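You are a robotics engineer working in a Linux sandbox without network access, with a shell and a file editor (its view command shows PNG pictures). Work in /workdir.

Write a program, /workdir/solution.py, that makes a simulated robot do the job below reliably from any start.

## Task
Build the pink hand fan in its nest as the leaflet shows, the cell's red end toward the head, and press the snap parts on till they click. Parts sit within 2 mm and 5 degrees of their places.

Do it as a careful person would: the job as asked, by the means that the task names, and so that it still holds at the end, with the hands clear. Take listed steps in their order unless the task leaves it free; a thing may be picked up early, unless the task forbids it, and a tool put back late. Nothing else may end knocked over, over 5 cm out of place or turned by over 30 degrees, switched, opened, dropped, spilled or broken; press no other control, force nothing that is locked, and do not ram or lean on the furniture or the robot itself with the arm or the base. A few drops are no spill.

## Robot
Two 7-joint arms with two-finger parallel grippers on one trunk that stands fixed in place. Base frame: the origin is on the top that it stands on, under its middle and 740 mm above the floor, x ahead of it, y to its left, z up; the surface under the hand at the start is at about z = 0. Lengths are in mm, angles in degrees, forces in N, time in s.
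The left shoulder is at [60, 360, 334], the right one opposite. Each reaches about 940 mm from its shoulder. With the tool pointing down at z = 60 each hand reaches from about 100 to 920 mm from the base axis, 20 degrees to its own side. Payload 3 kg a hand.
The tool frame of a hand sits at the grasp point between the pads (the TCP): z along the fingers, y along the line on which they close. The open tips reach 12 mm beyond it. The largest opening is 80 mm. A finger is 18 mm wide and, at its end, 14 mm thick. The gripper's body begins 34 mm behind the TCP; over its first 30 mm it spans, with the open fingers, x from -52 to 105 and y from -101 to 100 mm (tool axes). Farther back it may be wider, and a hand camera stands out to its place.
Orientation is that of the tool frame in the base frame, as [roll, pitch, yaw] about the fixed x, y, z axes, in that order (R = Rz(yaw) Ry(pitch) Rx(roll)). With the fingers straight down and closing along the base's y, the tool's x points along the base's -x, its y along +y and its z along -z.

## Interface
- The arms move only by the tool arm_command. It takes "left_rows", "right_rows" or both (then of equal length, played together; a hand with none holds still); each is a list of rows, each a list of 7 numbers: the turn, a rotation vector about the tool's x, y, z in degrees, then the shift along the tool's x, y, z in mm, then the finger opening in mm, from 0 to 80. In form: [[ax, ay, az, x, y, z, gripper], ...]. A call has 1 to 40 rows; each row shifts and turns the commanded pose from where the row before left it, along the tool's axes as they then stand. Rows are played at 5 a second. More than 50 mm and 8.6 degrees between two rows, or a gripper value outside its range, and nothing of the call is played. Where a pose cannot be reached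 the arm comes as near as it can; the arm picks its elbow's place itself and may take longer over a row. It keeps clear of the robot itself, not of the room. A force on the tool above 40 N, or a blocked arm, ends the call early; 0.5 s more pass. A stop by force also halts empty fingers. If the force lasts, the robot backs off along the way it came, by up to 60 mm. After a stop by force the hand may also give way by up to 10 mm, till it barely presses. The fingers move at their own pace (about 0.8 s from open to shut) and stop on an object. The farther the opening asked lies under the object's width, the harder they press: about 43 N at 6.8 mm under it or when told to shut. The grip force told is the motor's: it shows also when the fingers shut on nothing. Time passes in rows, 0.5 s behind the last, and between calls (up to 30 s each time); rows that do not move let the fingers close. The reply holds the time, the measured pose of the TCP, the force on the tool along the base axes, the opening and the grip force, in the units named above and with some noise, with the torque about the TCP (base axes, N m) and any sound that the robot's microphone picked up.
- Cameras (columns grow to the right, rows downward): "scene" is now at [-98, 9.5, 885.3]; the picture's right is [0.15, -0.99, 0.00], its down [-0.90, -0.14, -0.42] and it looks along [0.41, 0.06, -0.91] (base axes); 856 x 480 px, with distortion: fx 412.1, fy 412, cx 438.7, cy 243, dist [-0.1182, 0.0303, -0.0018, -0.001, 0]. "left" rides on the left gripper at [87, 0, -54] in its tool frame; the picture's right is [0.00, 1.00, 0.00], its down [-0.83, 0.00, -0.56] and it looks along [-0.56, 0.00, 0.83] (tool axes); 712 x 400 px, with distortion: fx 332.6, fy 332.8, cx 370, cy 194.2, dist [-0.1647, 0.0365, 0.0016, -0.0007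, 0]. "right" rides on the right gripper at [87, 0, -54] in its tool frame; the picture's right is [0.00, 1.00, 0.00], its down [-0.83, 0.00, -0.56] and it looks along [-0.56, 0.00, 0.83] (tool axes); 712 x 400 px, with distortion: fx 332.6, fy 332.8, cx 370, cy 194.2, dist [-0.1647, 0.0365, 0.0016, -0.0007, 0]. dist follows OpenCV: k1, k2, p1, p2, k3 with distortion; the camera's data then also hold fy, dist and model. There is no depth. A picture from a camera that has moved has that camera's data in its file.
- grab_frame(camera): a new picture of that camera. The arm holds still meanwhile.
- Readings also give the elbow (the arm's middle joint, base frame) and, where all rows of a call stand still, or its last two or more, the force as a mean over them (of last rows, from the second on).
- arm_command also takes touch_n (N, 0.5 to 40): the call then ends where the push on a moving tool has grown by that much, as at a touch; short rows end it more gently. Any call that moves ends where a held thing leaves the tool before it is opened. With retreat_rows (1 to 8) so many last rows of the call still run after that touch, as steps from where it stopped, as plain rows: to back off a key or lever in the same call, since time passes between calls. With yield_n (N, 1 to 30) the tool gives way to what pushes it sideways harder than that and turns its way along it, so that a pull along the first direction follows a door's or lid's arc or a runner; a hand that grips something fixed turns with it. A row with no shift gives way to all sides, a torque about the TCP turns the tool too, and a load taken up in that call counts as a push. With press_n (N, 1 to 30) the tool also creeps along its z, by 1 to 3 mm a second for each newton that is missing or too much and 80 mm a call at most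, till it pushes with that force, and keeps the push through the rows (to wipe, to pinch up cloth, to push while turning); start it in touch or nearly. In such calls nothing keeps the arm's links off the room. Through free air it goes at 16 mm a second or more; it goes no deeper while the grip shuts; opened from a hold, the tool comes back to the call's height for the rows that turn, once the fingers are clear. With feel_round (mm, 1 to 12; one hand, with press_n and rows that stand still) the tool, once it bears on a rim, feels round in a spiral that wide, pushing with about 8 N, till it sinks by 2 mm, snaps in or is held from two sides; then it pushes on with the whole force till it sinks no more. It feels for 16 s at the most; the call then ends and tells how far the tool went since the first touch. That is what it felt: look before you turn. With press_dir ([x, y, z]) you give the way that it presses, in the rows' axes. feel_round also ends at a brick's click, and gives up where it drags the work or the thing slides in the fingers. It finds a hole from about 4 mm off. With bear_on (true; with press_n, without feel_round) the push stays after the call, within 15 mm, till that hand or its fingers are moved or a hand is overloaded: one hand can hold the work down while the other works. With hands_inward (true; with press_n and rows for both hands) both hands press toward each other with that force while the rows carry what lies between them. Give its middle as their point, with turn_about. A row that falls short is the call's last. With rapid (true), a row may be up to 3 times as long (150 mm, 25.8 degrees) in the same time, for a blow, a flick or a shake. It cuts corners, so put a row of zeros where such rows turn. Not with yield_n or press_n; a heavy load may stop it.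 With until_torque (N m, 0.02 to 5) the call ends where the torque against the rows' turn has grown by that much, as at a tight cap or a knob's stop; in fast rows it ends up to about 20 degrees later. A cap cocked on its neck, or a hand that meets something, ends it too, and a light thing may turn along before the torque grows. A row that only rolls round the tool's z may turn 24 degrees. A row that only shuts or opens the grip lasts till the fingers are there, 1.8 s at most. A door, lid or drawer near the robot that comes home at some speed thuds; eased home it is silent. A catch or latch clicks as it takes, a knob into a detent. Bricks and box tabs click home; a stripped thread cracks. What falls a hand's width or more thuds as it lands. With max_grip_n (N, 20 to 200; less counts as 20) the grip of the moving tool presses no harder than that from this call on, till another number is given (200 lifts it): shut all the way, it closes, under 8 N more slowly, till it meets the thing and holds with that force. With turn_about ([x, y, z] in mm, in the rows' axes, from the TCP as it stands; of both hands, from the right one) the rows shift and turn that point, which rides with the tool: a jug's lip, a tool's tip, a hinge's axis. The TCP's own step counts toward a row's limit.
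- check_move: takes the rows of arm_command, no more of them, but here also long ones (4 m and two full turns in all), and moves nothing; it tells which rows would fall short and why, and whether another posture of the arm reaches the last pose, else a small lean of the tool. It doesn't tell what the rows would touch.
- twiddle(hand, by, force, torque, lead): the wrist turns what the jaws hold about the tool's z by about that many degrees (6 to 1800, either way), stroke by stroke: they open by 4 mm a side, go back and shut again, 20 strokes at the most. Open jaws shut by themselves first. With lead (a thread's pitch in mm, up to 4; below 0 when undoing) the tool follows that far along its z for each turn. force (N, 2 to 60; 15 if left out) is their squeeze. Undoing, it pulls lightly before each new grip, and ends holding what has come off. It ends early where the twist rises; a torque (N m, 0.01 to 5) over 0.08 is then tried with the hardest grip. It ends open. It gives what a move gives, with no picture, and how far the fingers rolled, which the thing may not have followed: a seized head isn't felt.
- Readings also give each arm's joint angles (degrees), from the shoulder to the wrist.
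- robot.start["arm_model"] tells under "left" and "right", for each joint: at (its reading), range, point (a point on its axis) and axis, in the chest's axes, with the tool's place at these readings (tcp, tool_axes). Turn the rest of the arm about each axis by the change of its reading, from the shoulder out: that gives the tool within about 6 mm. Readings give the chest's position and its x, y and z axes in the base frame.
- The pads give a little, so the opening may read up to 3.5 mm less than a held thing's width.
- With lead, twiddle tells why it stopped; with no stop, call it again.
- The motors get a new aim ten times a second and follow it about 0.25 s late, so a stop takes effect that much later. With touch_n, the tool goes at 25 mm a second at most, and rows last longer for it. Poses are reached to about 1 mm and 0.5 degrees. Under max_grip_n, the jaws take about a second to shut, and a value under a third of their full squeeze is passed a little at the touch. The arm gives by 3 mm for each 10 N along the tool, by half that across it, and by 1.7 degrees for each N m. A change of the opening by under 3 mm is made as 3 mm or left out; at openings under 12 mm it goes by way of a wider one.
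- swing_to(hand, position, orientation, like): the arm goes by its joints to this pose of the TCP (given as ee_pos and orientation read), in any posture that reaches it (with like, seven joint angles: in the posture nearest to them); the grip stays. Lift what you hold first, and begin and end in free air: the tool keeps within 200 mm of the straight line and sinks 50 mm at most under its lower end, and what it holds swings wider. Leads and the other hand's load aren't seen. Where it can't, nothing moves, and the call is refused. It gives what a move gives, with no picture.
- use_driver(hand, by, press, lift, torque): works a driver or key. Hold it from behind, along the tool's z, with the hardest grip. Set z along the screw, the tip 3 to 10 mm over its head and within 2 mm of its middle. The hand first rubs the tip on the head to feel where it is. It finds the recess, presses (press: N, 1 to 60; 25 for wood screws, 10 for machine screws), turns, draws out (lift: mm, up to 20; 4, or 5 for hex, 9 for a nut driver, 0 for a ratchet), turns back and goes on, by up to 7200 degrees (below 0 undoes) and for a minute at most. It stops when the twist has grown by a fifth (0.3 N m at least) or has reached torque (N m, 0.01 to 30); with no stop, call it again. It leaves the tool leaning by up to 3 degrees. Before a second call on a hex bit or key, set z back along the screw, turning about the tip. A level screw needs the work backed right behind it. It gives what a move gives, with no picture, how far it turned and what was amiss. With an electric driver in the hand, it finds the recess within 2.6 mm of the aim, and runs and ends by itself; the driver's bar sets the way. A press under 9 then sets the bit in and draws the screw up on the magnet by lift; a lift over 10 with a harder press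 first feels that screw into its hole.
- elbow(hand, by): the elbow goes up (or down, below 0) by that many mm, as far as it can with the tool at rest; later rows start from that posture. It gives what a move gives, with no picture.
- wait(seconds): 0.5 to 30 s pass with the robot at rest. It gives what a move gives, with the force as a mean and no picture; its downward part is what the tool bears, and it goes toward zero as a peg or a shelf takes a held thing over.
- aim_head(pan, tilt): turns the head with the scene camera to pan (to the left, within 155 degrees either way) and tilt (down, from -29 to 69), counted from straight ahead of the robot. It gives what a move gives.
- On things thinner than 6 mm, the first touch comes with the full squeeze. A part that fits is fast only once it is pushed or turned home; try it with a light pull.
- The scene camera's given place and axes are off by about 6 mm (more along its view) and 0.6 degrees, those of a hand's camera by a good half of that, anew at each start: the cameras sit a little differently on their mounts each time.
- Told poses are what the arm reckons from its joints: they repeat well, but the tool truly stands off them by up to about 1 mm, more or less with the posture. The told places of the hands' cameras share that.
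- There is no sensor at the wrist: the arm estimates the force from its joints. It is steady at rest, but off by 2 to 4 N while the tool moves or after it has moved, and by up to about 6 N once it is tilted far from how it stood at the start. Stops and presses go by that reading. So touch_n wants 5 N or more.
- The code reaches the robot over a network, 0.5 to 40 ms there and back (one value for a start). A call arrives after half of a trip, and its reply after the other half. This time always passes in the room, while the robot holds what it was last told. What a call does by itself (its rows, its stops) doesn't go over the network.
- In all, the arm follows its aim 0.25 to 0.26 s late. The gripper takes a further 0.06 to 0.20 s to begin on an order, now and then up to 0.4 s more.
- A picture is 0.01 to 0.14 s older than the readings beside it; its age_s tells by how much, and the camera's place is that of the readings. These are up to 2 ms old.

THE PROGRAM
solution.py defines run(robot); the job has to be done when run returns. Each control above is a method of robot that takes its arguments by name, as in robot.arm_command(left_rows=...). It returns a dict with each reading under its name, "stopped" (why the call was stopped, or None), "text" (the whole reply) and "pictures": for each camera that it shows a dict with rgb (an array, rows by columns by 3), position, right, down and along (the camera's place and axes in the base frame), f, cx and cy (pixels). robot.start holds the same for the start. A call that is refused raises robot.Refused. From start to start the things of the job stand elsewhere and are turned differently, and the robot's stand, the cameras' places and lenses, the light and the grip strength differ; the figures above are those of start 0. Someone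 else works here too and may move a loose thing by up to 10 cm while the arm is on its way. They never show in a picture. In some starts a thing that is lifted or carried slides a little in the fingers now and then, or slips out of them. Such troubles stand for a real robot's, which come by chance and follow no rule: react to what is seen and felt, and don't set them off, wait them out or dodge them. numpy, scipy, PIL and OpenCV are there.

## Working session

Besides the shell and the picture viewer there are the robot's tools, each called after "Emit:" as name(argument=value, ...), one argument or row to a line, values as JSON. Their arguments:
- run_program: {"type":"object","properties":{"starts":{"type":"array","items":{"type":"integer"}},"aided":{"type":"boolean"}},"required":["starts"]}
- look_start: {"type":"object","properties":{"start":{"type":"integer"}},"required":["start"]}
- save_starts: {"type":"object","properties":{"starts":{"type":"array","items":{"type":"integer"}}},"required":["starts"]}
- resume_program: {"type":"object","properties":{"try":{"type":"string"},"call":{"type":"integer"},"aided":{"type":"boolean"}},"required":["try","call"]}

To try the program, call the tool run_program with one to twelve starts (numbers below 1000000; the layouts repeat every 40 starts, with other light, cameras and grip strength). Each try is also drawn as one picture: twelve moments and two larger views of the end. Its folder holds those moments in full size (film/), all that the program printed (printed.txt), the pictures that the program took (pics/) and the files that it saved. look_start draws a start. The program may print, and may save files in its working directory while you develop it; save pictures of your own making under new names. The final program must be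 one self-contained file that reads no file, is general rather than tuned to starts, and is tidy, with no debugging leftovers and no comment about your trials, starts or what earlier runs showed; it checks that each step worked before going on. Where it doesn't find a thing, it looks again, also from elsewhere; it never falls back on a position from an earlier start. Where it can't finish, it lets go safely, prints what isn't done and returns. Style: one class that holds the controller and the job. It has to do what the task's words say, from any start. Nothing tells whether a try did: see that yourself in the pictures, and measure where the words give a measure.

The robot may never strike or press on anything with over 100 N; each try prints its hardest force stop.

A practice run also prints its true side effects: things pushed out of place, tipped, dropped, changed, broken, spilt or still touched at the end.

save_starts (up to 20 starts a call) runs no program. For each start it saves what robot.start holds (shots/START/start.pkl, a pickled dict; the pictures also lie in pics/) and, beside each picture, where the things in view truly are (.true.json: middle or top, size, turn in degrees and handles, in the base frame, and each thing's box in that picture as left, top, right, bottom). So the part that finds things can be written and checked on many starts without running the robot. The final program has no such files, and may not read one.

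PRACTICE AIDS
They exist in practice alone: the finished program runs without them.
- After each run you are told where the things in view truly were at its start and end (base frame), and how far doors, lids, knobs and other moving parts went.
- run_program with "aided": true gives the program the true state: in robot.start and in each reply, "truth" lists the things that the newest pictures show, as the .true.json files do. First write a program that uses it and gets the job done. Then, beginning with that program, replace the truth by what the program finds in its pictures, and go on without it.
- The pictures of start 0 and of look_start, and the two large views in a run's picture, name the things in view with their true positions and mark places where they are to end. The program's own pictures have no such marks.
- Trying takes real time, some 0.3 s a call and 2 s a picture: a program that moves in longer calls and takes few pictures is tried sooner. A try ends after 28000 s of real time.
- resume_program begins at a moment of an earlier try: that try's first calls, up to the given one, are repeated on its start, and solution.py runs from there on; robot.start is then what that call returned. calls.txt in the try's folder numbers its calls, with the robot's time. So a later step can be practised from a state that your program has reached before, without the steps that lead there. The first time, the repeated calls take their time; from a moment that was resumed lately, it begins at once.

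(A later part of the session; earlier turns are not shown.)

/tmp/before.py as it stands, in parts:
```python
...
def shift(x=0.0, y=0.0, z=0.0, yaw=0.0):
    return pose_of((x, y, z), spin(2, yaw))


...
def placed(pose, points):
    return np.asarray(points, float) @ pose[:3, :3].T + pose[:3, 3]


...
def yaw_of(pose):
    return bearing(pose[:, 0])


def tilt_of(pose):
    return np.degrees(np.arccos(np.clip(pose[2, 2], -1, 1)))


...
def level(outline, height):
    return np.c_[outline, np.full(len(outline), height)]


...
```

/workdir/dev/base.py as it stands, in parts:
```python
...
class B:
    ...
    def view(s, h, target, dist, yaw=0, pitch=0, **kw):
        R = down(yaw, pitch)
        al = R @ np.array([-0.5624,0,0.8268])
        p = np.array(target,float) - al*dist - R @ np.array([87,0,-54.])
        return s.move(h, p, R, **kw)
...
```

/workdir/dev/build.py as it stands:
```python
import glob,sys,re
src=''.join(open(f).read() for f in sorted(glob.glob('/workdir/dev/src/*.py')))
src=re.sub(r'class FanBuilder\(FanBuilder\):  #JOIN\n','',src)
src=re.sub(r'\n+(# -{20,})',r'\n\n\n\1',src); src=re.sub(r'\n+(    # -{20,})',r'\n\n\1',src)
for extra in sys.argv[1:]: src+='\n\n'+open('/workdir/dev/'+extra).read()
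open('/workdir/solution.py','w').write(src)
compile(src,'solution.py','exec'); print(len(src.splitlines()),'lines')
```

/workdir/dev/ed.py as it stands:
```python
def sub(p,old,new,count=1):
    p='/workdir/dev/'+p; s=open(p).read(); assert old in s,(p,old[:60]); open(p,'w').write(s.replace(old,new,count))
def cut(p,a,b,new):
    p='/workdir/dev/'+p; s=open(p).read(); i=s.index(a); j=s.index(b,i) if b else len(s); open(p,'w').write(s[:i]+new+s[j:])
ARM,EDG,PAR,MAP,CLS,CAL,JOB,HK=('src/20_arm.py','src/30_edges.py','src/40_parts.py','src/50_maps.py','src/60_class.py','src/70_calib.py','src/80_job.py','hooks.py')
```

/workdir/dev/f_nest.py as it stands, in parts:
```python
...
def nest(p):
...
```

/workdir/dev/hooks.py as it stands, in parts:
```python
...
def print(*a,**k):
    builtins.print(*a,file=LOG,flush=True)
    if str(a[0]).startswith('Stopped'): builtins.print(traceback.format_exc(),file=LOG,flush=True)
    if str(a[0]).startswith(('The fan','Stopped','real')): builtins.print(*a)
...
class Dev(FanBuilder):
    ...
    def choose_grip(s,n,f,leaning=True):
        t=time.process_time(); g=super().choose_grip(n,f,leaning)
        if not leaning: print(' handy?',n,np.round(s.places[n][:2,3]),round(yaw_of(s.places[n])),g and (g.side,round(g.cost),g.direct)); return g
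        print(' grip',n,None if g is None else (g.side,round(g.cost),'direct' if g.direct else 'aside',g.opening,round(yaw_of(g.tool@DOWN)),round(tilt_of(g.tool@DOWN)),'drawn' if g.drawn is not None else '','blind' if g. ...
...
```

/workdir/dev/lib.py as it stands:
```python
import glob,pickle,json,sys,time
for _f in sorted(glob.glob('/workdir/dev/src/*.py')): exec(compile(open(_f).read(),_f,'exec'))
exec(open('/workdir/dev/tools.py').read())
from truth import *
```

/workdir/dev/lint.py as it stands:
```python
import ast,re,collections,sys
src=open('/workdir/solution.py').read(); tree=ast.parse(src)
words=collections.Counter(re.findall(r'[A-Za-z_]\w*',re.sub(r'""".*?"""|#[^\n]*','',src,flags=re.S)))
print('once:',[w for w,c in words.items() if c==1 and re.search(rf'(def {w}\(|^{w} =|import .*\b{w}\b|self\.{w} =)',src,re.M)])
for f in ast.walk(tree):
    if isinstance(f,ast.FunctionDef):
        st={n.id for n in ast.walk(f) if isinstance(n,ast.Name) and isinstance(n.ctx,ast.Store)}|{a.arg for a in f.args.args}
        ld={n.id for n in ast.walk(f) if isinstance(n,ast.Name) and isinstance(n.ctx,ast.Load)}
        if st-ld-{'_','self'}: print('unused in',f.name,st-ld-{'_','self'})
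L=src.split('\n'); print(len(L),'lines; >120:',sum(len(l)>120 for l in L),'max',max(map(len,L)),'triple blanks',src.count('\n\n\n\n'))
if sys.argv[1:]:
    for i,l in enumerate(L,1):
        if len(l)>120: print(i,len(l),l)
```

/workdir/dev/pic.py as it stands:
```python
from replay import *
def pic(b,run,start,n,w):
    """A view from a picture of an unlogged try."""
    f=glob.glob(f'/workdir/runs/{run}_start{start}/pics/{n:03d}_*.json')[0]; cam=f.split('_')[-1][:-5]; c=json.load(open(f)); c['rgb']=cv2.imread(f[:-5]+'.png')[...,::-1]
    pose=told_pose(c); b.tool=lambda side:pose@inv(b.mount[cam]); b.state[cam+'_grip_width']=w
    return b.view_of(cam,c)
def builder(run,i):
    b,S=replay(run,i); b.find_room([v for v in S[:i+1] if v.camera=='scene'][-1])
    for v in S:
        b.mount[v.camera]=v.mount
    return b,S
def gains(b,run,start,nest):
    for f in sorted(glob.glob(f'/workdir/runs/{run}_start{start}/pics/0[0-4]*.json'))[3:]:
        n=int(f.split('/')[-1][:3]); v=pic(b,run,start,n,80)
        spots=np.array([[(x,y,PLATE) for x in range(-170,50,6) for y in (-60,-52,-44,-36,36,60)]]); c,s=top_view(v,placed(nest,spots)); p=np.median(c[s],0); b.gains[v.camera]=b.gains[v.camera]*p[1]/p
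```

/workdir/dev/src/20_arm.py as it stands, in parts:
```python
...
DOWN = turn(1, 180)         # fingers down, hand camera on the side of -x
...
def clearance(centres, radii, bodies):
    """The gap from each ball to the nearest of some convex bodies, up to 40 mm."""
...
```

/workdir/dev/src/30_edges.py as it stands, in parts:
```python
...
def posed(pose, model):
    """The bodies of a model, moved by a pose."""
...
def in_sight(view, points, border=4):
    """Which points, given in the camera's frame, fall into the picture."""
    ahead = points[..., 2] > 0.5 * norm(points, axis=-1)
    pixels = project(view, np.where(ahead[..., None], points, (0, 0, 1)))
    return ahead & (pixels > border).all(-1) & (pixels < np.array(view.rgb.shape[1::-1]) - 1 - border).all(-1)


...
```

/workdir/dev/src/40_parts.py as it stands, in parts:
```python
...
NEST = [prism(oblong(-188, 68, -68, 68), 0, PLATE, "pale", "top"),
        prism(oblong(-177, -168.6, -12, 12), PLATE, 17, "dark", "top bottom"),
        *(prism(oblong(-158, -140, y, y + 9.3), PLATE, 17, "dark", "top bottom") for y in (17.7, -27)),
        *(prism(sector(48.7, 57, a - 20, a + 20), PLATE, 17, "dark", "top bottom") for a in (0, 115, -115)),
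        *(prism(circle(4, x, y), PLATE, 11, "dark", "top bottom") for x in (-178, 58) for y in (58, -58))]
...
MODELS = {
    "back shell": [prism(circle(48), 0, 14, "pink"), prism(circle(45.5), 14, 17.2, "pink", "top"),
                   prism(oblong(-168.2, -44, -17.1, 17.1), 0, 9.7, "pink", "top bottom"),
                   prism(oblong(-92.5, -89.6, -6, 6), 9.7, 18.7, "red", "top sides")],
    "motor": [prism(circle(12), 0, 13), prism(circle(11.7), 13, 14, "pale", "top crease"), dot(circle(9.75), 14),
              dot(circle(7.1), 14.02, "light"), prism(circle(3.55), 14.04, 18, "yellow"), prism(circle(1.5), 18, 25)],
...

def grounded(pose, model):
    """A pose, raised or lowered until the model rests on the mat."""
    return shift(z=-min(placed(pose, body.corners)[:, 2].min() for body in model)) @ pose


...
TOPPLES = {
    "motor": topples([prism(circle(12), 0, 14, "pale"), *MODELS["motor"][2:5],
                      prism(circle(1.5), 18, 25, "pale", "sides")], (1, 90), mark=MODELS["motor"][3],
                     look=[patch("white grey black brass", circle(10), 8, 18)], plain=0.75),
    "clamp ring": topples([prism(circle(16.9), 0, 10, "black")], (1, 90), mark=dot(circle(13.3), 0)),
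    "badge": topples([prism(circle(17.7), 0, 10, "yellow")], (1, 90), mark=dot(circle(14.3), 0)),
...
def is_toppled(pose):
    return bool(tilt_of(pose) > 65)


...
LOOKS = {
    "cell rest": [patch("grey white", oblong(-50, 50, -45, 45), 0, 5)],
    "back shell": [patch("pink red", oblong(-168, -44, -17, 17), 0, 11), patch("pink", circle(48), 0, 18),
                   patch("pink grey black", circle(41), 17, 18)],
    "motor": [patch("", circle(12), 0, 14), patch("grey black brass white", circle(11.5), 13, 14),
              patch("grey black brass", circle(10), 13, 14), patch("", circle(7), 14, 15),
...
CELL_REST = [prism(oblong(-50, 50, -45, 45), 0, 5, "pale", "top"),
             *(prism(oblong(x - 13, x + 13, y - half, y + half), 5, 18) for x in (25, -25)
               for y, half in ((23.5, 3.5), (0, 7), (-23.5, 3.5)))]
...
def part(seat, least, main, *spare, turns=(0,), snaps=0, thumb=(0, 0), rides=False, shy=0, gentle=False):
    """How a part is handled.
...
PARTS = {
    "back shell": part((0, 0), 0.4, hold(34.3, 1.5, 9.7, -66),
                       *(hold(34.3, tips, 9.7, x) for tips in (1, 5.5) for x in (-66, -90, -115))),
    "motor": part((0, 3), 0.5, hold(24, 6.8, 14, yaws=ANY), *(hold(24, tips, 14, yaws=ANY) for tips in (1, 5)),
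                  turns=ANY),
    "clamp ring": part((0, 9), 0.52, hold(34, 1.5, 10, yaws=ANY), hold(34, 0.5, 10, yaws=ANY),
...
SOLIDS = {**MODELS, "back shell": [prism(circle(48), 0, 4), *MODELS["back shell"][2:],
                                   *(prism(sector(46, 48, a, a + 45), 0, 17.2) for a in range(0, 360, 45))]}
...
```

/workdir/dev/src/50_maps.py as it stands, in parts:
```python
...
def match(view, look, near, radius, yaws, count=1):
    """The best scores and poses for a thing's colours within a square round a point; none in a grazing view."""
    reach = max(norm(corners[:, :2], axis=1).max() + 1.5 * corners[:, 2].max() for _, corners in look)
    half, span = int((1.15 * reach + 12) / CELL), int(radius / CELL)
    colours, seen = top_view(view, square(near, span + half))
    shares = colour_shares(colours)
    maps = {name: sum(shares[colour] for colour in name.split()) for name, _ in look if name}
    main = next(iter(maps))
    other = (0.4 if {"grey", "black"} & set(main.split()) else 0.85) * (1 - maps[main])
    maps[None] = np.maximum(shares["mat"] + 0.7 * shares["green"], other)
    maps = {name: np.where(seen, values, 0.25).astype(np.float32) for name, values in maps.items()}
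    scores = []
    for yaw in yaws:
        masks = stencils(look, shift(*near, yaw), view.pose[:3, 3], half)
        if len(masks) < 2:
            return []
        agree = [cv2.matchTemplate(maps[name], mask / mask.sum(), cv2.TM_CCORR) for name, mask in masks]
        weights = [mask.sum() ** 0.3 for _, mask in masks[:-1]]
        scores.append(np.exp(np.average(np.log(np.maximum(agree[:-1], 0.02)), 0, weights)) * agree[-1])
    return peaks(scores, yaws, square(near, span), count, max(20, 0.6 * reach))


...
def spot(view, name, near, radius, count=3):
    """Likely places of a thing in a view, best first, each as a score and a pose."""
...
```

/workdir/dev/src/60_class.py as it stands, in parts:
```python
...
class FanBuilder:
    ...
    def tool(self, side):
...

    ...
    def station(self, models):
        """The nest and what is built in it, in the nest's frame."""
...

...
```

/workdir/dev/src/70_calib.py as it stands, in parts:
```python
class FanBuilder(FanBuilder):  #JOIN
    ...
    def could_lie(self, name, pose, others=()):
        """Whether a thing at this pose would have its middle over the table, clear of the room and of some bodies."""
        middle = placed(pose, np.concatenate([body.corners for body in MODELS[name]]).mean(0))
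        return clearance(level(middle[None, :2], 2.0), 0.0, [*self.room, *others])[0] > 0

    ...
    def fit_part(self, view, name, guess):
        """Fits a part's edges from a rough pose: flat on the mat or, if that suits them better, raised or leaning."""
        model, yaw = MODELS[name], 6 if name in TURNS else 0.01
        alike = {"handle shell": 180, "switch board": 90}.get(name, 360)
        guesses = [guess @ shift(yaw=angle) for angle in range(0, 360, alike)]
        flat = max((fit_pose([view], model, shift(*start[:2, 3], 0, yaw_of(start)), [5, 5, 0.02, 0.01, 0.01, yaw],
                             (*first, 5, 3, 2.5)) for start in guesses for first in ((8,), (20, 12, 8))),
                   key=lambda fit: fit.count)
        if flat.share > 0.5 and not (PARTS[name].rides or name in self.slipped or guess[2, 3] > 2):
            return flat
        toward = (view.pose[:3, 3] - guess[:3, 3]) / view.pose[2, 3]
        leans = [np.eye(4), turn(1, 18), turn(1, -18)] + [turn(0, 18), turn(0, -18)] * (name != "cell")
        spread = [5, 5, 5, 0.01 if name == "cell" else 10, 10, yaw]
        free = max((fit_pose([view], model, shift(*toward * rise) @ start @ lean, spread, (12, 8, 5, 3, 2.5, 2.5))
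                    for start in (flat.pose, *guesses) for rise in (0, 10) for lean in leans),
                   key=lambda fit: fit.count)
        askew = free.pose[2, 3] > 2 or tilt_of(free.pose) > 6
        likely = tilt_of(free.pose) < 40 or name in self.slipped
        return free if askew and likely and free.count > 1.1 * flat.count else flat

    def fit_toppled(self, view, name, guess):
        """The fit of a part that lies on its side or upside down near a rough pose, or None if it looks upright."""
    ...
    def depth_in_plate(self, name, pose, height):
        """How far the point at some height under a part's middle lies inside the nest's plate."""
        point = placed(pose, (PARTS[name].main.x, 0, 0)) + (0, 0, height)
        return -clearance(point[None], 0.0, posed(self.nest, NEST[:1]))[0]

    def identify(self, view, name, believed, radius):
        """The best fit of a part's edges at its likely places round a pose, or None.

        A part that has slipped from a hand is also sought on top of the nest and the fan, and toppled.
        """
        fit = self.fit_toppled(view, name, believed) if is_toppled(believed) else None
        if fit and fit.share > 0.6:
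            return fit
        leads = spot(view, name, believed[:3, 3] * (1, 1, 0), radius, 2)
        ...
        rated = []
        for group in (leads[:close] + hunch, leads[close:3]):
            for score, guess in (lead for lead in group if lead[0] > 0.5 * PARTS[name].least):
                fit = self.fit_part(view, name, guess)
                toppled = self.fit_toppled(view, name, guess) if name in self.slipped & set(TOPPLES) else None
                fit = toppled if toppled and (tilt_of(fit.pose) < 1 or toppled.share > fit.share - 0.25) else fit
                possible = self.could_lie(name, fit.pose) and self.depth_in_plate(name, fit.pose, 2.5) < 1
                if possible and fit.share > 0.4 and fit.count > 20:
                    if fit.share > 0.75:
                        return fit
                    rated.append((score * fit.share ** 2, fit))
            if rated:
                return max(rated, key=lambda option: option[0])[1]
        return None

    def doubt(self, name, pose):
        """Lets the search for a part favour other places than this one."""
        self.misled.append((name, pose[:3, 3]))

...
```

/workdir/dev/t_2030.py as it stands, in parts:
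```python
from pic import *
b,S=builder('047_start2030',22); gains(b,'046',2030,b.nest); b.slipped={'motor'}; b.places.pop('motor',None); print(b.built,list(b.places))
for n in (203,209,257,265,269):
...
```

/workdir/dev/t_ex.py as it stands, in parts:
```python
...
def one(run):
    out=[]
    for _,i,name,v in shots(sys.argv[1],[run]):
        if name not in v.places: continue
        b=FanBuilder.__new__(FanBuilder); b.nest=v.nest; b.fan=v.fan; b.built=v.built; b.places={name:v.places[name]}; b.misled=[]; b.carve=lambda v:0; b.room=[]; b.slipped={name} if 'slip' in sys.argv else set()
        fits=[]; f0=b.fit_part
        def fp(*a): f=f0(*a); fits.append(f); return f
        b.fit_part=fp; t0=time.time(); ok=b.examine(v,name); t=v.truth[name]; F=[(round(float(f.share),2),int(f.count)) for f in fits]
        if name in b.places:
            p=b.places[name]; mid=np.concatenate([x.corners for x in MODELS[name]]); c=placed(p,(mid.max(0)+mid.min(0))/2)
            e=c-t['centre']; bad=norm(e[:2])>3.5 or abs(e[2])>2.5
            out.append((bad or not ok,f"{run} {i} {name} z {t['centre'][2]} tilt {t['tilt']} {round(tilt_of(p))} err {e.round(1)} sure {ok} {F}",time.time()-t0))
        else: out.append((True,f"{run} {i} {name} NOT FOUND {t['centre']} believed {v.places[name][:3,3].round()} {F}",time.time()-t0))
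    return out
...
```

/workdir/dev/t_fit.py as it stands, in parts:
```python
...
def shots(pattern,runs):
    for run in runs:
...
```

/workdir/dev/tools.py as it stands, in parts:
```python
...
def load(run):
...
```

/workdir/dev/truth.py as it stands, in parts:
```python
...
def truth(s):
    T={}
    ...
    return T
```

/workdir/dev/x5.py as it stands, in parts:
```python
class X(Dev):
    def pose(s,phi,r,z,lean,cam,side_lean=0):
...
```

```bash
cd /workdir; cat > /tmp/e.py <<'E'
from ed import *
sub(MAP,'''    maps[None] = np.maximum(shares["mat"] + 0.7 * shares["green"], other)
''','''    maps[None] = np.maximum(shares["mat"] + 0.7 * shares["green"], other.clip(0.6 * (near[2] > 2)))
''')
sub(MAP,'''    """The best scores and poses for a thing's colours within a square round a point; none in a grazing view."""''',
'''    """The best scores and poses for a thing's colours within a square round a point; none in a grazing view.

    A thing on the mat has to stand out from its surroundings, one that lies higher much less so.
    """''')
cut(CAL,'''    def identify(self''','''    def doubt(self''','''    def could_rest(self, name, pose):
        """Whether a part at this pose would lie on the table, and not inside the nest's plate or another part."""
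        others = [body for other in PARTS if other in self.places
                  for body in posed(self.places[other], SOLIDS[other][:1])]
        return (self.could_lie(name, pose) and self.depth_in_plate(name, pose, 2.5) < 1
                and clearance(middle_of(name, pose)[None], 0.0, others)[0] > 0)

    def raised_leads(self, view, name):
        """The likeliest places of a part on top of the nest, the fan and the broad things that lie loose."""
        leads = [lead for height in range(10, 51, 8)
                 for lead in spot(view, name, placed(self.nest, (-60, 0, height)), 130, 1)
                 if self.depth_in_plate(name, lead[1], 5 - height) > -10]
        for other, height in (("cell rest", 5), ("front guard", 23)):
            leads += spot(view, name, self.places[other][:3, 3] + (0, 0, height), 50, 1) if other in self.places else []
        return sorted(leads, key=lambda lead: -lead[0])[:4]

    def fit_any_way(self, view, name, guess):
        """Fits a part from a rough pose; one that has slipped from a hand may also have toppled."""
        fit = self.fit_part(view, name, guess)
        if name not in self.slipped & set(TOPPLES):
            return fit
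        upright = tilt_of(fit.pose) < 6 and fit.share > 0.8
        toppled = self.fit_toppled(view, name, fit.pose if upright else guess)
        return toppled if toppled and (tilt_of(fit.pose) < 1 or toppled.share > fit.share - 0.25) else fit

    def identify(self, view, name, believed, radius):
        """The best fit of a part's edges at its likely places round a pose, or None.

        A part that has slipped from a hand is also sought on top of other things.
        """
        fit = self.fit_toppled(view, name, believed) if is_toppled(believed) else None
        if fit and fit.share > 0.6:
            return fit
        leads = spot(view, name, believed[:3, 3] * (1, 1, 0), radius, 2)
        if name in self.slipped & set(TOPPLES) and TOPPLES[name].look:
            leads += match(view, TOPPLES[name].look, believed[:3, 3] * (1, 1, 0), radius, [0], 2)
        leads.sort(key=lambda lead: -lead[0])
        close = sum(score > 0.85 * leads[0][0] for score, _ in leads[:3])
        groups = [leads[:close] + match(view, LOOKS[name], believed[:3, 3], 2, [yaw_of(believed)]), leads[close:3]]
        rated = []
        for group in [sum(groups, []) + self.raised_leads(view, name)] if name in self.slipped else groups:
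            for score, guess in (lead for lead in group if lead[0] > 0.5 * PARTS[name].least):
                fit = self.fit_any_way(view, name, guess)
                if fit.share > 0.4 and fit.count > 20 and self.could_rest(name, fit.pose):
                    if fit.share > 0.75 and not is_toppled(fit.pose):
                        return fit
                    rated.append((score * fit.share ** 2, fit))
            if rated:
                return max(rated, key=lambda option: option[0])[1]
        return None

''')
sub(CAL,'''        middle = placed(pose, np.concatenate([body.corners for body in MODELS[name]]).mean(0))
        return clearance(level(middle[None, :2], 2.0), 0.0, [*self.room, *others])[0] > 0''','''        return clearance(level(middle_of(name, pose)[None, :2], 2.0), 0.0, [*self.room, *others])[0] > 0''')
sub(PAR,'''def grounded(pose, model):''','''def middle_of(name, pose):
    return placed(pose, np.concatenate([body.corners for body in MODELS[name]]).mean(0))


def grounded(pose, model):''')
E
dev/ee; grep -n "def clearance" -A12 dev/src/*.py; cd dev; python t_top.py quiet > /tmp/top_after.txt 2>&1; diff /tmp/top_before.txt /tmp/top_after.txt; python t_2030.py 2>&1 | head -16
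```

```text
dev/src/20_arm.py:96:def clearance(centres, radii, bodies):
dev/src/20_arm.py-97-    """The gap from each ball to the nearest of some convex bodies, up to 40 mm."""
dev/src/20_arm.py-98-    gap = np.full(centres.shape[:-1], 40.0)
dev/src/20_arm.py-99-    reach = np.broadcast_to(radii, gap.shape)
dev/src/20_arm.py-100-    for body in bodies:
dev/src/20_arm.py-101-        near = centres[..., 2] - reach < body.corners[:, 2].max() + 40
dev/src/20_arm.py-102-        distance = (centres[near] @ body.planes[:, :3].T + body.planes[:, 3]).max(1)
dev/src/20_arm.py-103-        gap[near] = np.minimum(gap[near], distance - reach[near])
dev/src/20_arm.py-104-    return gap
dev/src/20_arm.py-105-
dev/src/20_arm.py-106-
dev/src/20_arm.py-107-def way_stations(side, start, goal):
dev/src/20_arm.py-108-    """Postures through which an arm may go from one to another: raised ones on the way, and drawn-in ones."""
1c1,37
< BAD 288 241 39 badge tilt 180 yaw -154 got 2 head -145 err [0.3 2.7 9.6] 0.88 65
---
> BAD 4 200 30 badge tilt 0 NOT FOUND
> BAD 11 202 30 badge tilt 0 NOT FOUND
> BAD 18 203 30 badge tilt 0 NOT FOUND
> BAD 24 208 28 badge tilt 0 NOT FOUND
> BAD 31 211 30 badge tilt 0 NOT FOUND
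> BAD 44 212 31 badge tilt 0 NOT FOUND
> BAD 50 215 31 badge tilt 0 NOT FOUND
> BAD 60 218 32 badge tilt 0 NOT FOUND
> BAD 66 219 31 badge tilt 0 NOT FOUND
> BAD 75 220 30 badge tilt 0 NOT FOUND
> BAD 91 201 26 badge tilt 0 NOT FOUND
> BAD 97 205 30 badge tilt 0 NOT FOUND
> BAD 103 209 28 badge tilt 0 NOT FOUND
> BAD 110 216 30 badge tilt 0 NOT FOUND
> BAD 116 217 31 badge tilt 0 NOT FOUND
> BAD 117 217 32 badge tilt 0 NOT FOUND
> BAD 131 223 30 badge tilt 0 NOT FOUND
> BAD 147 226 29 badge tilt 0 NOT FOUND
> BAD 153 229 30 badge tilt 0 NOT FOUND
> BAD 154 229 31 badge tilt 0 NOT FOUND
> BAD 162 231 30 badge tilt 0 NOT FOUND
> BAD 168 234 29 badge tilt 0 NOT FOUND
> BAD 175 236 31 badge tilt 0 NOT FOUND
> BAD 189 240 29 badge tilt 0 NOT FOUND
> BAD 207 243 84 badge tilt 0 NOT FOUND
> BAD 208 243 85 badge tilt 0 NOT FOUND
> BAD 230 249 55 badge tilt 0 NOT FOUND
> BAD 248 252 49 badge tilt 0 NOT FOUND
> BAD 232 249 57 badge tilt 180 yaw 111 got 0 head -157 err [ 2.9 -2.2  5.6] 1.00 74
> BAD 250 252 51 badge tilt 180 NOT FOUND
> BAD 251 252 52 badge tilt 180 NOT FOUND
> BAD 252 252 53 badge tilt 180 NOT FOUND
> BAD 253 252 54 badge tilt 180 NOT FOUND
> BAD 270 262 59 badge tilt 180 yaw -138 got 0 head 48 err [2.9 0.1 4.6] 1.00 74
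> BAD 271 262 60 badge tilt 180 yaw -138 got 40 head 149 err [ 80.  -15.8  15.6] 0.44 24
> BAD 288 241 39 badge tilt 180 yaw -154 got 180 head 84 err [-1.4 -3.9 -5.7] 0.66 54
> BAD 290 241 41 badge tilt 180 NOT FOUND
4,5c40,43
< BAD 321 249 38 badge tilt 180 yaw -12 got 0 head -12 err [ 1.  -0.7  0.1] 0.72 53
< BAD 323 249 40 badge tilt 180 yaw -80 got 0 head 18 err [4.3 4.  2.2] 1.00 74
---
> BAD 320 249 37 badge tilt 180 yaw -12 got 18 head 7 err [136.4  31.6   3.1] 0.55 41
> BAD 321 249 38 badge tilt 180 NOT FOUND
> BAD 322 249 39 badge tilt 180 NOT FOUND
> BAD 323 249 40 badge tilt 180 NOT FOUND
7,10c45,95
< BAD 325 249 44 badge tilt 180 yaw -102 got 0 head 108 err [-4.2 -0.4  3.4] 1.00 74
< BAD 327 249 46 badge tilt 180 yaw -102 got 0 head 7 err [ 0.6 -1.1  0.1] 0.65 48
< BAD 283 241 16 clamp ring tilt 180 yaw 69 got 10 head -179 err [ 1.6  0.2 -3.9] 0.61 73
< BAD 315 249 21 clamp ring tilt 180 yaw 74 got 0 head -22 err [ 0.4 -0.1  0. ] 0.55 56
---
> BAD 325 249 44 badge tilt 180 NOT FOUND
> BAD 326 249 45 badge tilt 180 NOT FOUND
> BAD 327 249 46 badge tilt 180 NOT FOUND
> BAD 2 200 20 clamp ring tilt 0 NOT FOUND
> BAD 10 202 21 clamp ring tilt 0 NOT FOUND
> BAD 17 203 21 clamp ring tilt 0 NOT FOUND
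> BAD 23 208 19 clamp ring tilt 0 NOT FOUND
> BAD 42 212 20 clamp ring tilt 0 NOT FOUND
> BAD 43 212 22 clamp ring tilt 0 NOT FOUND
> BAD 49 215 21 clamp ring tilt 0 NOT FOUND
> BAD 56 216 20 clamp ring tilt 0 NOT FOUND
> BAD 65 219 21 clamp ring tilt 0 NOT FOUND
> BAD 74 220 21 clamp ring tilt 0 yaw 97 got 31 head 0 err [39.  98.4 31.4] 1.00 74
> BAD 84 222 20 clamp ring tilt 0 NOT FOUND
> BAD 89 201 16 clamp ring tilt 0 NOT FOUND
> BAD 109 216 21 clamp ring tilt 0 NOT FOUND
> BAD 114 217 21 clamp ring tilt 0 NOT FOUND
> BAD 130 223 21 clamp ring tilt 0 NOT FOUND
> BAD 146 226 20 clamp ring tilt 0 NOT FOUND
> BAD 152 229 21 clamp ring tilt 0 NOT FOUND
> BAD 160 231 20 clamp ring tilt 0 NOT FOUND
> BAD 167 234 20 clamp ring tilt 0 NOT FOUND
> BAD 174 236 22 clamp ring tilt 0 NOT FOUND
> BAD 193 240 83 clamp ring tilt 180 NOT FOUND
> BAD 194 240 84 clamp ring tilt 180 NOT FOUND
> BAD 195 240 85 clamp ring tilt 180 NOT FOUND
> BAD 196 240 86 clamp ring tilt 180 NOT FOUND
> BAD 197 240 87 clamp ring tilt 180 NOT FOUND
> BAD 198 240 88 clamp ring tilt 180 NOT FOUND
> BAD 199 240 89 clamp ring tilt 180 NOT FOUND
> BAD 200 240 90 clamp ring tilt 180 NOT FOUND
> BAD 204 243 67 clamp ring tilt 0 NOT FOUND
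> BAD 206 243 69 clamp ring tilt 180 NOT FOUND
> BAD 229 249 26 clamp ring tilt 0 NOT FOUND
> BAD 245 252 39 clamp ring tilt 0 NOT FOUND
> BAD 246 252 41 clamp ring tilt 180 NOT FOUND
> BAD 247 252 42 clamp ring tilt 180 NOT FOUND
> BAD 260 252 89 clamp ring tilt 180 NOT FOUND
> BAD 262 252 95 clamp ring tilt 180 NOT FOUND
> BAD 264 252 97 clamp ring tilt 180 NOT FOUND
> BAD 265 252 98 clamp ring tilt 180 NOT FOUND
> BAD 267 252 100 clamp ring tilt 180 NOT FOUND
> BAD 283 241 16 clamp ring tilt 180 NOT FOUND
> BAD 284 241 17 clamp ring tilt 180 NOT FOUND
> BAD 285 241 18 clamp ring tilt 180 NOT FOUND
> BAD 286 241 19 clamp ring tilt 180 NOT FOUND
> BAD 307 243 35 clamp ring tilt 180 NOT FOUND
> BAD 308 243 36 clamp ring tilt 180 NOT FOUND
> BAD 310 243 38 clamp ring tilt 180 NOT FOUND
> BAD 314 249 20 clamp ring tilt 180 NOT FOUND
> BAD 315 249 21 clamp ring tilt 180 yaw 74 got 3 head 126 err [-86.4 211.   27.8] 0.89 66
12,14c97,113
< BAD 330 252 22 clamp ring tilt 180 yaw -64 got 1 head 71 err [-0.   0.4  2.8] 0.55 66
< BAD 335 252 29 clamp ring tilt 180 yaw -66 got 0 head -152 err [1.6 1.  0. ] 0.45 41
< BAD 350 262 22 clamp ring tilt 180 yaw -122 got 0 head -61 err [ 1.  -0.3  0. ] 0.78 70
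---
> BAD 330 252 22 clamp ring tilt 180 NOT FOUND
> BAD 331 252 23 clamp ring tilt 180 NOT FOUND
> BAD 332 252 24 clamp ring tilt 180 NOT FOUND
> BAD 334 252 28 clamp ring tilt 180 yaw -66 got 56 head -150 err [-18.5 439.    7.4] 0.57 58
> BAD 335 252 29 clamp ring tilt 180 NOT FOUND
> BAD 349 262 21 clamp ring tilt 180 NOT FOUND
> BAD 350 262 22 clamp ring tilt 180 yaw -122 got 3 head 100 err [ 62.4 172.1  30.8] 0.89 66
> BAD 6 200 39 handle shell tilt 0 yaw -19 got 0 head 8 err [-14.2 -39.5  -0.3] 0.48 43
> BAD 26 208 42 handle shell tilt 0 yaw -156 got 0 head 109 err [-10.   20.8  -0.3] 0.49 44
> BAD 51 215 40 handle shell tilt 0 yaw -180 got 9 head -178 err [ 0.6 16.5  3.5] 0.53 48
> BAD 62 218 44 handle shell tilt 0 yaw -170 got 0 head 85 err [-2.8 20.9 -0.3] 0.46 41
> BAD 77 220 39 handle shell tilt 0 NOT FOUND
> BAD 86 222 38 handle shell tilt 0 yaw -7 got 0 head 79 err [ 2.8 22.8 -0.3] 0.48 43
> BAD 98 205 40 handle shell tilt 0 yaw 99 got 0 head 0 err [22.2  2.6 -0.3] 0.41 37
> BAD 119 217 45 handle shell tilt 0 NOT FOUND
> BAD 124 217 65 handle shell tilt 180 yaw 45 got 180 head 143 err [ 10.6 -10.2   0.4] 0.58 42
> BAD 142 224 43 handle shell tilt 0 NOT FOUND
16c115,116
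< BAD 212 243 97 handle shell tilt 0 yaw 0 got 16 head -1 err [-0.1 21.1 -4.4] 0.61 49
---
> BAD 211 243 96 handle shell tilt 0 NOT FOUND
> BAD 212 243 97 handle shell tilt 0 yaw 0 got 0 head -136 err [129.   55.5  -0.3] 0.52 34
17a118
> BAD 256 252 66 handle shell tilt 0 NOT FOUND
18a120,121
> BAD 277 262 69 handle shell tilt 180 NOT FOUND
> BAD 278 262 70 handle shell tilt 180 NOT FOUND
20a124
> BAD 297 241 63 handle shell tilt 180 NOT FOUND
25a130,134
> BAD 184 240 19 motor tilt 90 yaw 135 got 90 head -122 err [-64.8 -63.4   0.2] 0.67 27
> BAD 203 243 16 motor tilt 90 yaw -135 got 90 head 124 err [-51.2  36.6   1.2] 0.57 29
> BAD 221 243 122 motor tilt 90 NOT FOUND
> BAD 222 243 123 motor tilt 90 NOT FOUND
> BAD 223 243 124 motor tilt 90 yaw -135 got 12 head 123 err [-1.4  1.6  0.4] 0.44 68
26a136,139
> BAD 243 252 17 motor tilt 90 NOT FOUND
> BAD 244 252 18 motor tilt 90 yaw 136 got 90 head -103 err [  25.3 -104.9    0.5] 0.55 28
> BAD 269 262 16 motor tilt 90 yaw 90 got 21 head -65 err [ -31.7 -113.7   10. ] 0.42 61
> BAD 281 241 11 motor tilt 90 NOT FOUND
27a141,163
> BAD 312 249 15 motor tilt 90 yaw 90 got 37 head -179 err [-58.5  78.6  -9.9] 0.44 28
> BAD 328 252 16 motor tilt 90 NOT FOUND
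> BAD 329 252 17 motor tilt 90 NOT FOUND
> BAD 336 256 15 motor tilt 90 NOT FOUND
> BAD 345 256 120 motor tilt 90 NOT FOUND
> BAD 347 262 16 motor tilt 90 yaw 90 got 90 head 52 err [-95.3 138.1   0.4] 0.53 33
> BAD 348 262 17 motor tilt 90 yaw 90 got 30 head 11 err [ 5.6 -0.7  3.1] 0.49 79
> BAD 7 200 43 push button tilt 0 yaw -66 got 43 head 112 err [-20.3  64.8  15.1] 0.46 23
> BAD 33 211 43 push button tilt 0 yaw -158 got 31 head 90 err [-92.3 155.8  20.5] 0.60 30
> BAD 36 211 47 push button tilt 89 yaw -96 got 29 head 178 err [-0.1 -2.   2.4] 0.83 40
> BAD 39 211 50 push button tilt 89 yaw -96 got 48 head 95 err [-45.  109.6  15.8] 0.56 28
> BAD 87 222 41 push button tilt 0 yaw 166 got 66 head -179 err [-47.8 -41.   11.2] 0.69 33
> BAD 99 205 44 push button tilt 0 yaw 5 got 47 head 89 err [-125.5   23.     5.5] 0.50 25
> BAD 135 223 45 push button tilt 0 yaw -125 got 37 head -118 err [104.   26.5   4.3] 0.44 22
> BAD 171 234 42 push button tilt 0 yaw 18 got 35 head -91 err [-94.5 -86.4  -4.9] 0.52 25
> BAD 178 236 48 push button tilt 0 yaw -97 got 22 head -11 err [24.9 95.1 38.3] 0.46 23
> BAD 215 243 106 push button tilt 0 yaw -49 got 8 head -110 err [ 14.  160.6  29.1] 0.84 42
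> BAD 219 243 110 push button tilt 180 yaw 44 got 7 head 70 err [ -9.  281.1   9.7] 0.88 42
> BAD 220 243 111 push button tilt 180 NOT FOUND
> BAD 224 243 136 push button tilt 180 yaw 44 got 45 head -58 err [-4.7 48.5 17.7] 0.66 33
> BAD 240 249 81 push button tilt 0 yaw -11 got 29 head -86 err [ 25.8 -75.5  -9.3] 0.56 28
> BAD 257 252 79 push button tilt 90 yaw 135 got 20 head -61 err [  61.9 -109.4   -3.1] 0.91 32
> BAD 258 252 80 push button tilt 90 yaw 135 got 5 head 129 err [  0.3 312.7  44.3] 0.96 24
29c165,166
< BAD 303 241 72 push button tilt 180 yaw 170 got 29 head -141 err [-1.6 -0.9  0.2] 0.75 36
---
> BAD 302 241 71 push button tilt 180 NOT FOUND
> BAD 303 241 72 push button tilt 180 yaw 170 got 90 head 24 err [  -82.3 -1115.7    62.5] 0.74 37
31c168
< 351 shots 30 bad 1.201267394584808
---
> 351 shots 167 bad 1.6886605550760556
['back shell'] ['front guard', 'rotor', 'badge', 'handle shell', 'cell rest', 'clamp ring', 'push button', 'cell', 'switch board']
203 [(0, [(0.33, [289.0, -73.0]), (0.18, [279.0, -121.0])]), (5, [(0.63, [295.0, -69.0]), (0.26, [259.0, -51.0])]), (18, [(0.68, [193.0, 25.0]), (0.56, [305.0, -63.0])])]
  fit [293. -70.   4.] 1 0.98 153
  identify (array([293., -70.,   4.]), 1, np.float64(0.98), np.int64(153))
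209 [(0, [(0.29, [297.0, -71.0]), (0.17, [245.0, -5.0])]), (5, [(0.63, [295.0, -69.0]), (0.24, [243.0, -7.0])]), (18, [(0.63, [285.0, -69.0]), (0.24, [239.0, -11.0])])]
  fit [298. -70.   0.] 0 0.87 141
  identify (array([298., -70.,   0.]), 0, np.float64(0.87), np.int64(141))
257 [(0, [(0.32, [299.0, -71.0]), (0.18, [389.0, -93.0])]), (5, [(0.65, [295.0, -69.0]), (0.24, [243.0, -5.0])]), (18, [(0.62, [285.0, -67.0]), (0.24, [235.0, -5.0])])]
  fit [295. -70.   5.] 2 0.93 151
  identify (array([295., -70.,   5.]), 2, np.float64(0.93), np.int64(151))
265 [(0, [(0.12, [360.0, 561.0]), (0.12, [336.0, 585.0])]), (5, [(0.21, [360.0, 559.0]), (0.21, [334.0, 585.0])]), (18, [(0.21, [340.0, 587.0]), (0.21, [344.0, 585.0])])]
  fit [332. 557.  49.] 4 0.33 56
  identify None
269 [(0, [(0.18, [272.0, 463.0]), (0.13, [338.0, 585.0])]), (5, [(0.22, [340.0, 585.0]), (0.22, [338.0, 585.0])]), (18, [(0.22, [344.0, 587.0]), (0.22, [340.0, 589.0])])]
  fit [329. 560.  39.] 1 0.37 59
  identify (array([330.,  49.,  13.]), 90, np.float64(0.61), np.int64(26))
```

```bash
cd /workdir; cat > /tmp/e.py <<'E'
from ed import *
sub(MAP,'''    maps[None] = np.maximum(shares["mat"] + 0.7 * shares["green"], other.clip(0.6 * (near[2] > 2)))
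''','''    maps[None] = 1 - (0.5 if near[2] > 2 else 1) * (1 - np.maximum(shares["mat"] + 0.7 * shares["green"], other))
''')
sub(CAL,'''        others = [body for other in PARTS if other in self.places
''','''        others = [body for other in PARTS if other in self.places and other != name
''')
sub(CAL,'''        return sorted(leads, key=lambda lead: -lead[0])[:4]
''','''        return sorted((lead for lead in leads if lead[0] > 0.8 * PARTS[name].least), key=lambda lead: -lead[0])[:4]
''')
E
dev/ee; cd dev; python t_top.py quiet > /tmp/top_after.txt 2>&1; diff /tmp/top_before.txt /tmp/top_after.txt
cat > t_absent.py <<'E'
"""identify for a slipped part that is NOT in the view: which false fits come up? t_absent.py [old] RUNS"""
from t_fit import *
import multiprocessing as mp
if 'old' in sys.argv:
    for _f in sorted(glob.glob('/workdir/keep/src_046/*.py')): exec(compile(open(_f).read(),_f,'exec'))
def one(run):
    out=[]
    for i,v in enumerate(load(run)):
        m=re.match('over (.*)',v.tag)
        if not m or v.camera=='scene' or not hasattr(v,'room'): continue
        for name in list(PARTS)[len(v.built)+1:len(v.built)+2]:
            b=FanBuilder.__new__(FanBuilder); b.nest=v.nest; b.fan=v.fan; b.built=v.built; b.places={k:p for k,p in v.places.items() if k!=name}; b.misled=[]; b.room=v.room; b.leaflet=v.leaflet; b.slipped={name}
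            out.append((run,i,name,v,b))
    return out
def two(run):
    res=[]
    for i,v in enumerate(load(run)):
        if v.tag not in('nest','final') and not v.tag.startswith('hover') or v.camera=='scene' or v.held or not hasattr(v,'room') or not v.tag.startswith('hover'): continue
        name=v.tag[6:]
        if name not in v.truth or not in_sight(v,placed(inv(v.pose),placed(v.nest,(-40,0,20))),0): continue
        b=FanBuilder.__new__(FanBuilder); b.nest=v.nest; b.fan=v.fan; b.built=v.built; b.places={k:p for k,p in v.places.items() if k!=name}; b.misled=[]; b.room=v.room; b.leaflet=v.leaflet; b.slipped={name}
        true=np.array(v.truth[name]['centre']); c0=b.could_lie
        b.could_lie=lambda n,p,*a:c0(n,p,*a) and norm((placed(p,np.concatenate([x.corners for x in MODELS[n]]).mean(0))-true)[:2])>(100 if 'shell' in n else 45)
        t0=time.time(); f=b.identify(v,name,shift(*v.nest[:2,3]),130)
        res.append((f and f.share,f and f'{run} {i} {name} at {placed(inv(v.nest),f.pose[:3,3]).round()} tilt {tilt_of(f.pose):.0f} {f.share:.2f} {f.count}',time.time()-t0))
    return res
runs=sorted(r.split('/')[-2] for k in sys.argv[1:] for r in glob.glob(f'/workdir/runs/{k}*/shots.pkl'))
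R=sum(mp.Pool(2).map(two,runs),[])
for s,l,_ in R:
    if s and s>0.5: print(l)
print(len(R),'shots',sum(bool(s and s>0.5) for s,_,_ in R),'>0.5',sum(bool(s and s>0.7) for s,_,_ in R),'>0.7',np.mean([r[2] for r in R]))
E
python t_absent.py old 047 043 | tail -30;  python t_absent.py 047 043 | tail -40
```

```text
1c1,4
< BAD 288 241 39 badge tilt 180 yaw -154 got 2 head -145 err [0.3 2.7 9.6] 0.88 65
---
> BAD 232 249 57 badge tilt 180 yaw 111 got 0 head -157 err [ 2.9 -2.2  5.6] 1.00 74
> BAD 270 262 59 badge tilt 180 yaw -138 got 0 head 48 err [2.9 0.1 4.6] 1.00 74
> BAD 271 262 60 badge tilt 180 yaw -138 got 90 head 179 err [-5.1  0.  -3.7] 0.72 59
> BAD 288 241 39 badge tilt 180 yaw -154 got 180 head 84 err [-1.4 -3.9 -5.7] 0.66 54
27a31,34
> BAD 36 211 47 push button tilt 89 yaw -96 got 29 head 178 err [-0.1 -2.   2.4] 0.83 40
> BAD 219 243 110 push button tilt 180 yaw 44 got 17 head 81 err [ -8.9 279.5   9.8] 0.88 44
> BAD 257 252 79 push button tilt 90 yaw 135 got 20 head -61 err [  61.9 -109.4   -3.1] 0.91 32
> BAD 258 252 80 push button tilt 90 yaw 135 got 5 head 115 err [  1.9 320.9  43.1] 0.96 24
31c38
< 351 shots 30 bad 1.201267394584808
---
> 351 shots 37 bad 1.5866665364670278
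043_start1060 52 push button at [58. 28. 12.] tilt 67 0.62 30
043_start1066 13 switch board at [ -0. -81.   6.] tilt 29 0.53 23
043_start1066 40 handle shell at [-74.  15.   7.] tilt 16 0.65 31
043_start1067 49 push button at [-166.  -84.   14.] tilt 90 0.52 26
043_start1073 51 push button at [  56. -112.    1.] tilt 16 0.71 34
047_start1022 33 cell at [-146.   45.   26.] tilt 26 0.51 27
047_start1022 42 push button at [ 41. -68.  15.] tilt 90 0.56 28
047_start125 42 switch board at [ 24. -83.   6.] tilt 26 0.53 28
047_start211 43 push button at [ 67. -82.  10.] tilt 22 0.68 28
047_start53 38 switch board at [-108.   66.   16.] tilt 135 0.51 21
106 shots 10 >0.5 1 >0.7 3.141050970779275
Still running in the background as job /tmp/bash_jobs.1000/aeeb6e27f42f (pid 23300).
```

```bash
cd /workdir; J=/tmp/bash_jobs.1000/aeeb6e27f42f; for i in $(seq 100); do [ -f $J/rc ] && break; sleep 5; done; cat $J/rc; tail -n +25 $J/stdout; cat $J/stderr | tail -5
```

```text
0
047_start211 43 push button at [ 67. -82.  10.] tilt 22 0.68 28
047_start53 38 switch board at [-108.   66.   16.] tilt 135 0.51 21
106 shots 10 >0.5 1 >0.7 3.141050970779275
043_start1060 52 push button at [ -73. -210.   17.] tilt 90 0.58 29
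043_start1065 12 switch board at [ 75. -19.   1.] tilt 18 0.51 27
043_start1066 13 switch board at [-107.  -70.    0.] tilt 29 0.53 21
043_start1066 40 handle shell at [-74.  15.   7.] tilt 16 0.65 31
043_start1067 49 push button at [-150. -208.   10.] tilt 34 0.57 23
043_start1073 51 push button at [  8. -63.  15.] tilt 90 0.69 36
047_start1022 42 push button at [ 52. -55.  -2.] tilt 40 0.76 38
047_start125 11 switch board at [ 51. -69.  -0.] tilt 24 0.63 29
047_start125 42 switch board at [ 24. -83.   6.] tilt 26 0.53 28
047_start125 49 push button at [ -61. -142.   27.] tilt 58 0.56 27
047_start211 43 push button at [-38. -79.  16.] tilt 31 0.76 38
047_start53 38 switch board at [-108.   66.   16.] tilt 135 0.51 21
106 shots 12 >0.5 2 >0.7 4.001220590663406
```

```bash
cd /workdir; cat > /tmp/e.py <<'E'
from ed import *
sub(CAL,'''                    if fit.share > 0.75 and not is_toppled(fit.pose):''','''                    if fit.share > 0.75:''')
cut(CAL,'''    def fit_any_way(self''','''    def identify(self''','')
sub(CAL,'''                fit = self.fit_any_way(view, name, guess)
''','''                fit = self.fit_part(view, name, guess)
                toppled = self.fit_toppled(view, name, guess) if name in self.slipped & set(TOPPLES) else None
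                fit = toppled if toppled and (tilt_of(fit.pose) < 1 or toppled.share > fit.share - 0.25) else fit
''')
sub(CAL,'''lies inside the nest's plate."""''','''lies inside the plate of the nest or the rest."""''')
sub(CAL,'''        return -clearance(point[None], 0.0, posed(self.nest, NEST[:1]))[0]''','''        rest = posed(self.places["cell rest"], CELL_REST[:1]) if "cell rest" in self.places else []
        return -clearance(point[None], 0.0, posed(self.nest, NEST[:1]) + rest)[0]''')
sub(CAL,'''and not inside the nest's plate or another part."""''','''and not inside a plate or another part."""''')
sub(CAL,'''        return free if askew and likely and free.count > 1.1 * flat.count else flat''','''        better = free.count > 1.1 * flat.count or self.depth_in_plate(name, flat.pose, 2.5) > 1
        return free if askew and likely and better else flat''')
E
dev/ee; cd dev; timeout 550 python t_top.py quiet > /tmp/top_after.txt 2>&1; diff /tmp/top_before.txt /tmp/top_after.txt; python t_2030.py 2>&1 | head -16 | grep -v "^2"
```

```text
31c31
< 351 shots 30 bad 1.201267394584808
---
> 351 shots 30 bad 1.6322497533597158
['back shell'] ['front guard', 'rotor', 'badge', 'handle shell', 'cell rest', 'clamp ring', 'push button', 'cell', 'switch board']
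  fit [293. -70.   4.] 1 0.98 153
  identify (array([293., -70.,   4.]), 1, np.float64(0.98), np.int64(153))
  fit [295. -70.   4.] 2 0.94 155
  identify (array([295., -70.,   4.]), 2, np.float64(0.94), np.int64(155))
  fit [295. -70.   5.] 2 0.93 151
  identify (array([295., -70.,   5.]), 2, np.float64(0.93), np.int64(151))
  fit [332. 557.  49.] 4 0.33 56
  identify None
  fit [329. 560.  39.] 1 0.37 59
  identify None
```

```bash
cd /workdir/dev; cat > t_onrest.py <<'E'
from pic import *
b,S=builder('047_start2030',22); b.places.pop('motor',None); print(b.built,list(b.places)); rest=b.places['cell rest']
b.places['motor']=shift(294,-70,4.5); print('in rest',placed(inv(rest),(294,-70,4.5)))
g=b.choose_grip('motor',True); print(g and (g.side,round(g.cost),g.opening,round(tilt_of(g.tool@DOWN)),g.tool[:3,3]))
rng=np.random.default_rng(0); P=dict(b.places); P.pop('motor')
for name,r in (('motor',12),('clamp ring',17),('badge',17.5),('push button',7.5),('switch board',14)):
    for where in ('rest','nest'):
        ok=[]; b.built=list(PARTS)[:list(PARTS).index(name)]
        for _ in range(300):
            if len(ok)==8: break
            p=rest@shift(rng.uniform(-45,45),rng.uniform(-40,40),5,rng.uniform(0,360)) if where=='rest' else b.nest@shift(rng.uniform(-180,60),rng.uniform(-62,62),10,rng.uniform(0,360))
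            b.places={k:v for k,v in P.items() if k not in b.built+[name]}
            things=posed(rest,CELL_REST[1:]) if where=='rest' else posed(b.nest,b.station(MODELS)[1:])
            if clearance(placed(p,[(0,0,3)]),r,things)[0]<0: continue
            b.places[name]=p; g=b.choose_grip(name,True); ok.append(g and round(tilt_of(g.tool@DOWN)))
        print(name,where,ok)
E
timeout 570 python t_onrest.py
```

```text
['back shell'] ['front guard', 'rotor', 'badge', 'handle shell', 'cell rest', 'clamp ring', 'push button', 'cell', 'switch board']
in rest [  5.38 -33.84   4.45]
('right', 506, 39, 0, array([294. , -70. ,  21.7]))
motor rest [0, 0, 0, 0, 0, 0, 0, 0]
motor nest [0, 0, 0, 0, 0, 0, 0, 0]
clamp ring rest []
clamp ring nest [0, 0, 0, 0, 0, 28, 0, 0]
badge rest []
badge nest [0, 0, 0, 33, 0, 0, 0, 22]
push button rest [0, 0, 10, None, None, None, 0, 0]
push button nest [0, 0, 0, 0, None, 0, 0, 10]
switch board rest []
switch board nest [0, 0, 0, 0, 0, 0, 0, 0]
```

```bash
cd /workdir/dev; python - <<'E'
s=open('t_ex.py').read()
s=s.replace("b.places={name:v.places[name]};","b.places=dict(v.places); b.note_parts=lambda *a:0;")
s=s.replace("def one(run):","if 'old' in sys.argv:\n    for _f in sorted(glob.glob('/workdir/keep/src_046/*.py')): exec(compile(open(_f).read(),_f,'exec'))\ndef one(run):")
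open('t_ex.py','w').write(s)
E
(timeout 280 python t_ex.py 'cell|board|shell' old 047 043 042 > /tmp/ex_old.txt; timeout 280 python t_ex.py 'cell|board|shell' 047 043 042 > /tmp/ex_new.txt); diff /tmp/ex_old.txt /tmp/ex_new.txt; wc -l /tmp/ex_old.txt; cd ..; python dev/build.py; python dev/lint.py all
```

```text
8c8
< 292 shots 0.8481943607330322
---
> 292 shots 0.8564264578362034
8 /tmp/ex_old.txt
1868 lines
once: ['__init__', 'run']
1869 lines; >120: 0 max 120 triple blanks 0
```

```bash
cd /workdir; cp -r dev/src keep/src_048; python dev/build.py hooks.py
```

```text
1967 lines
```

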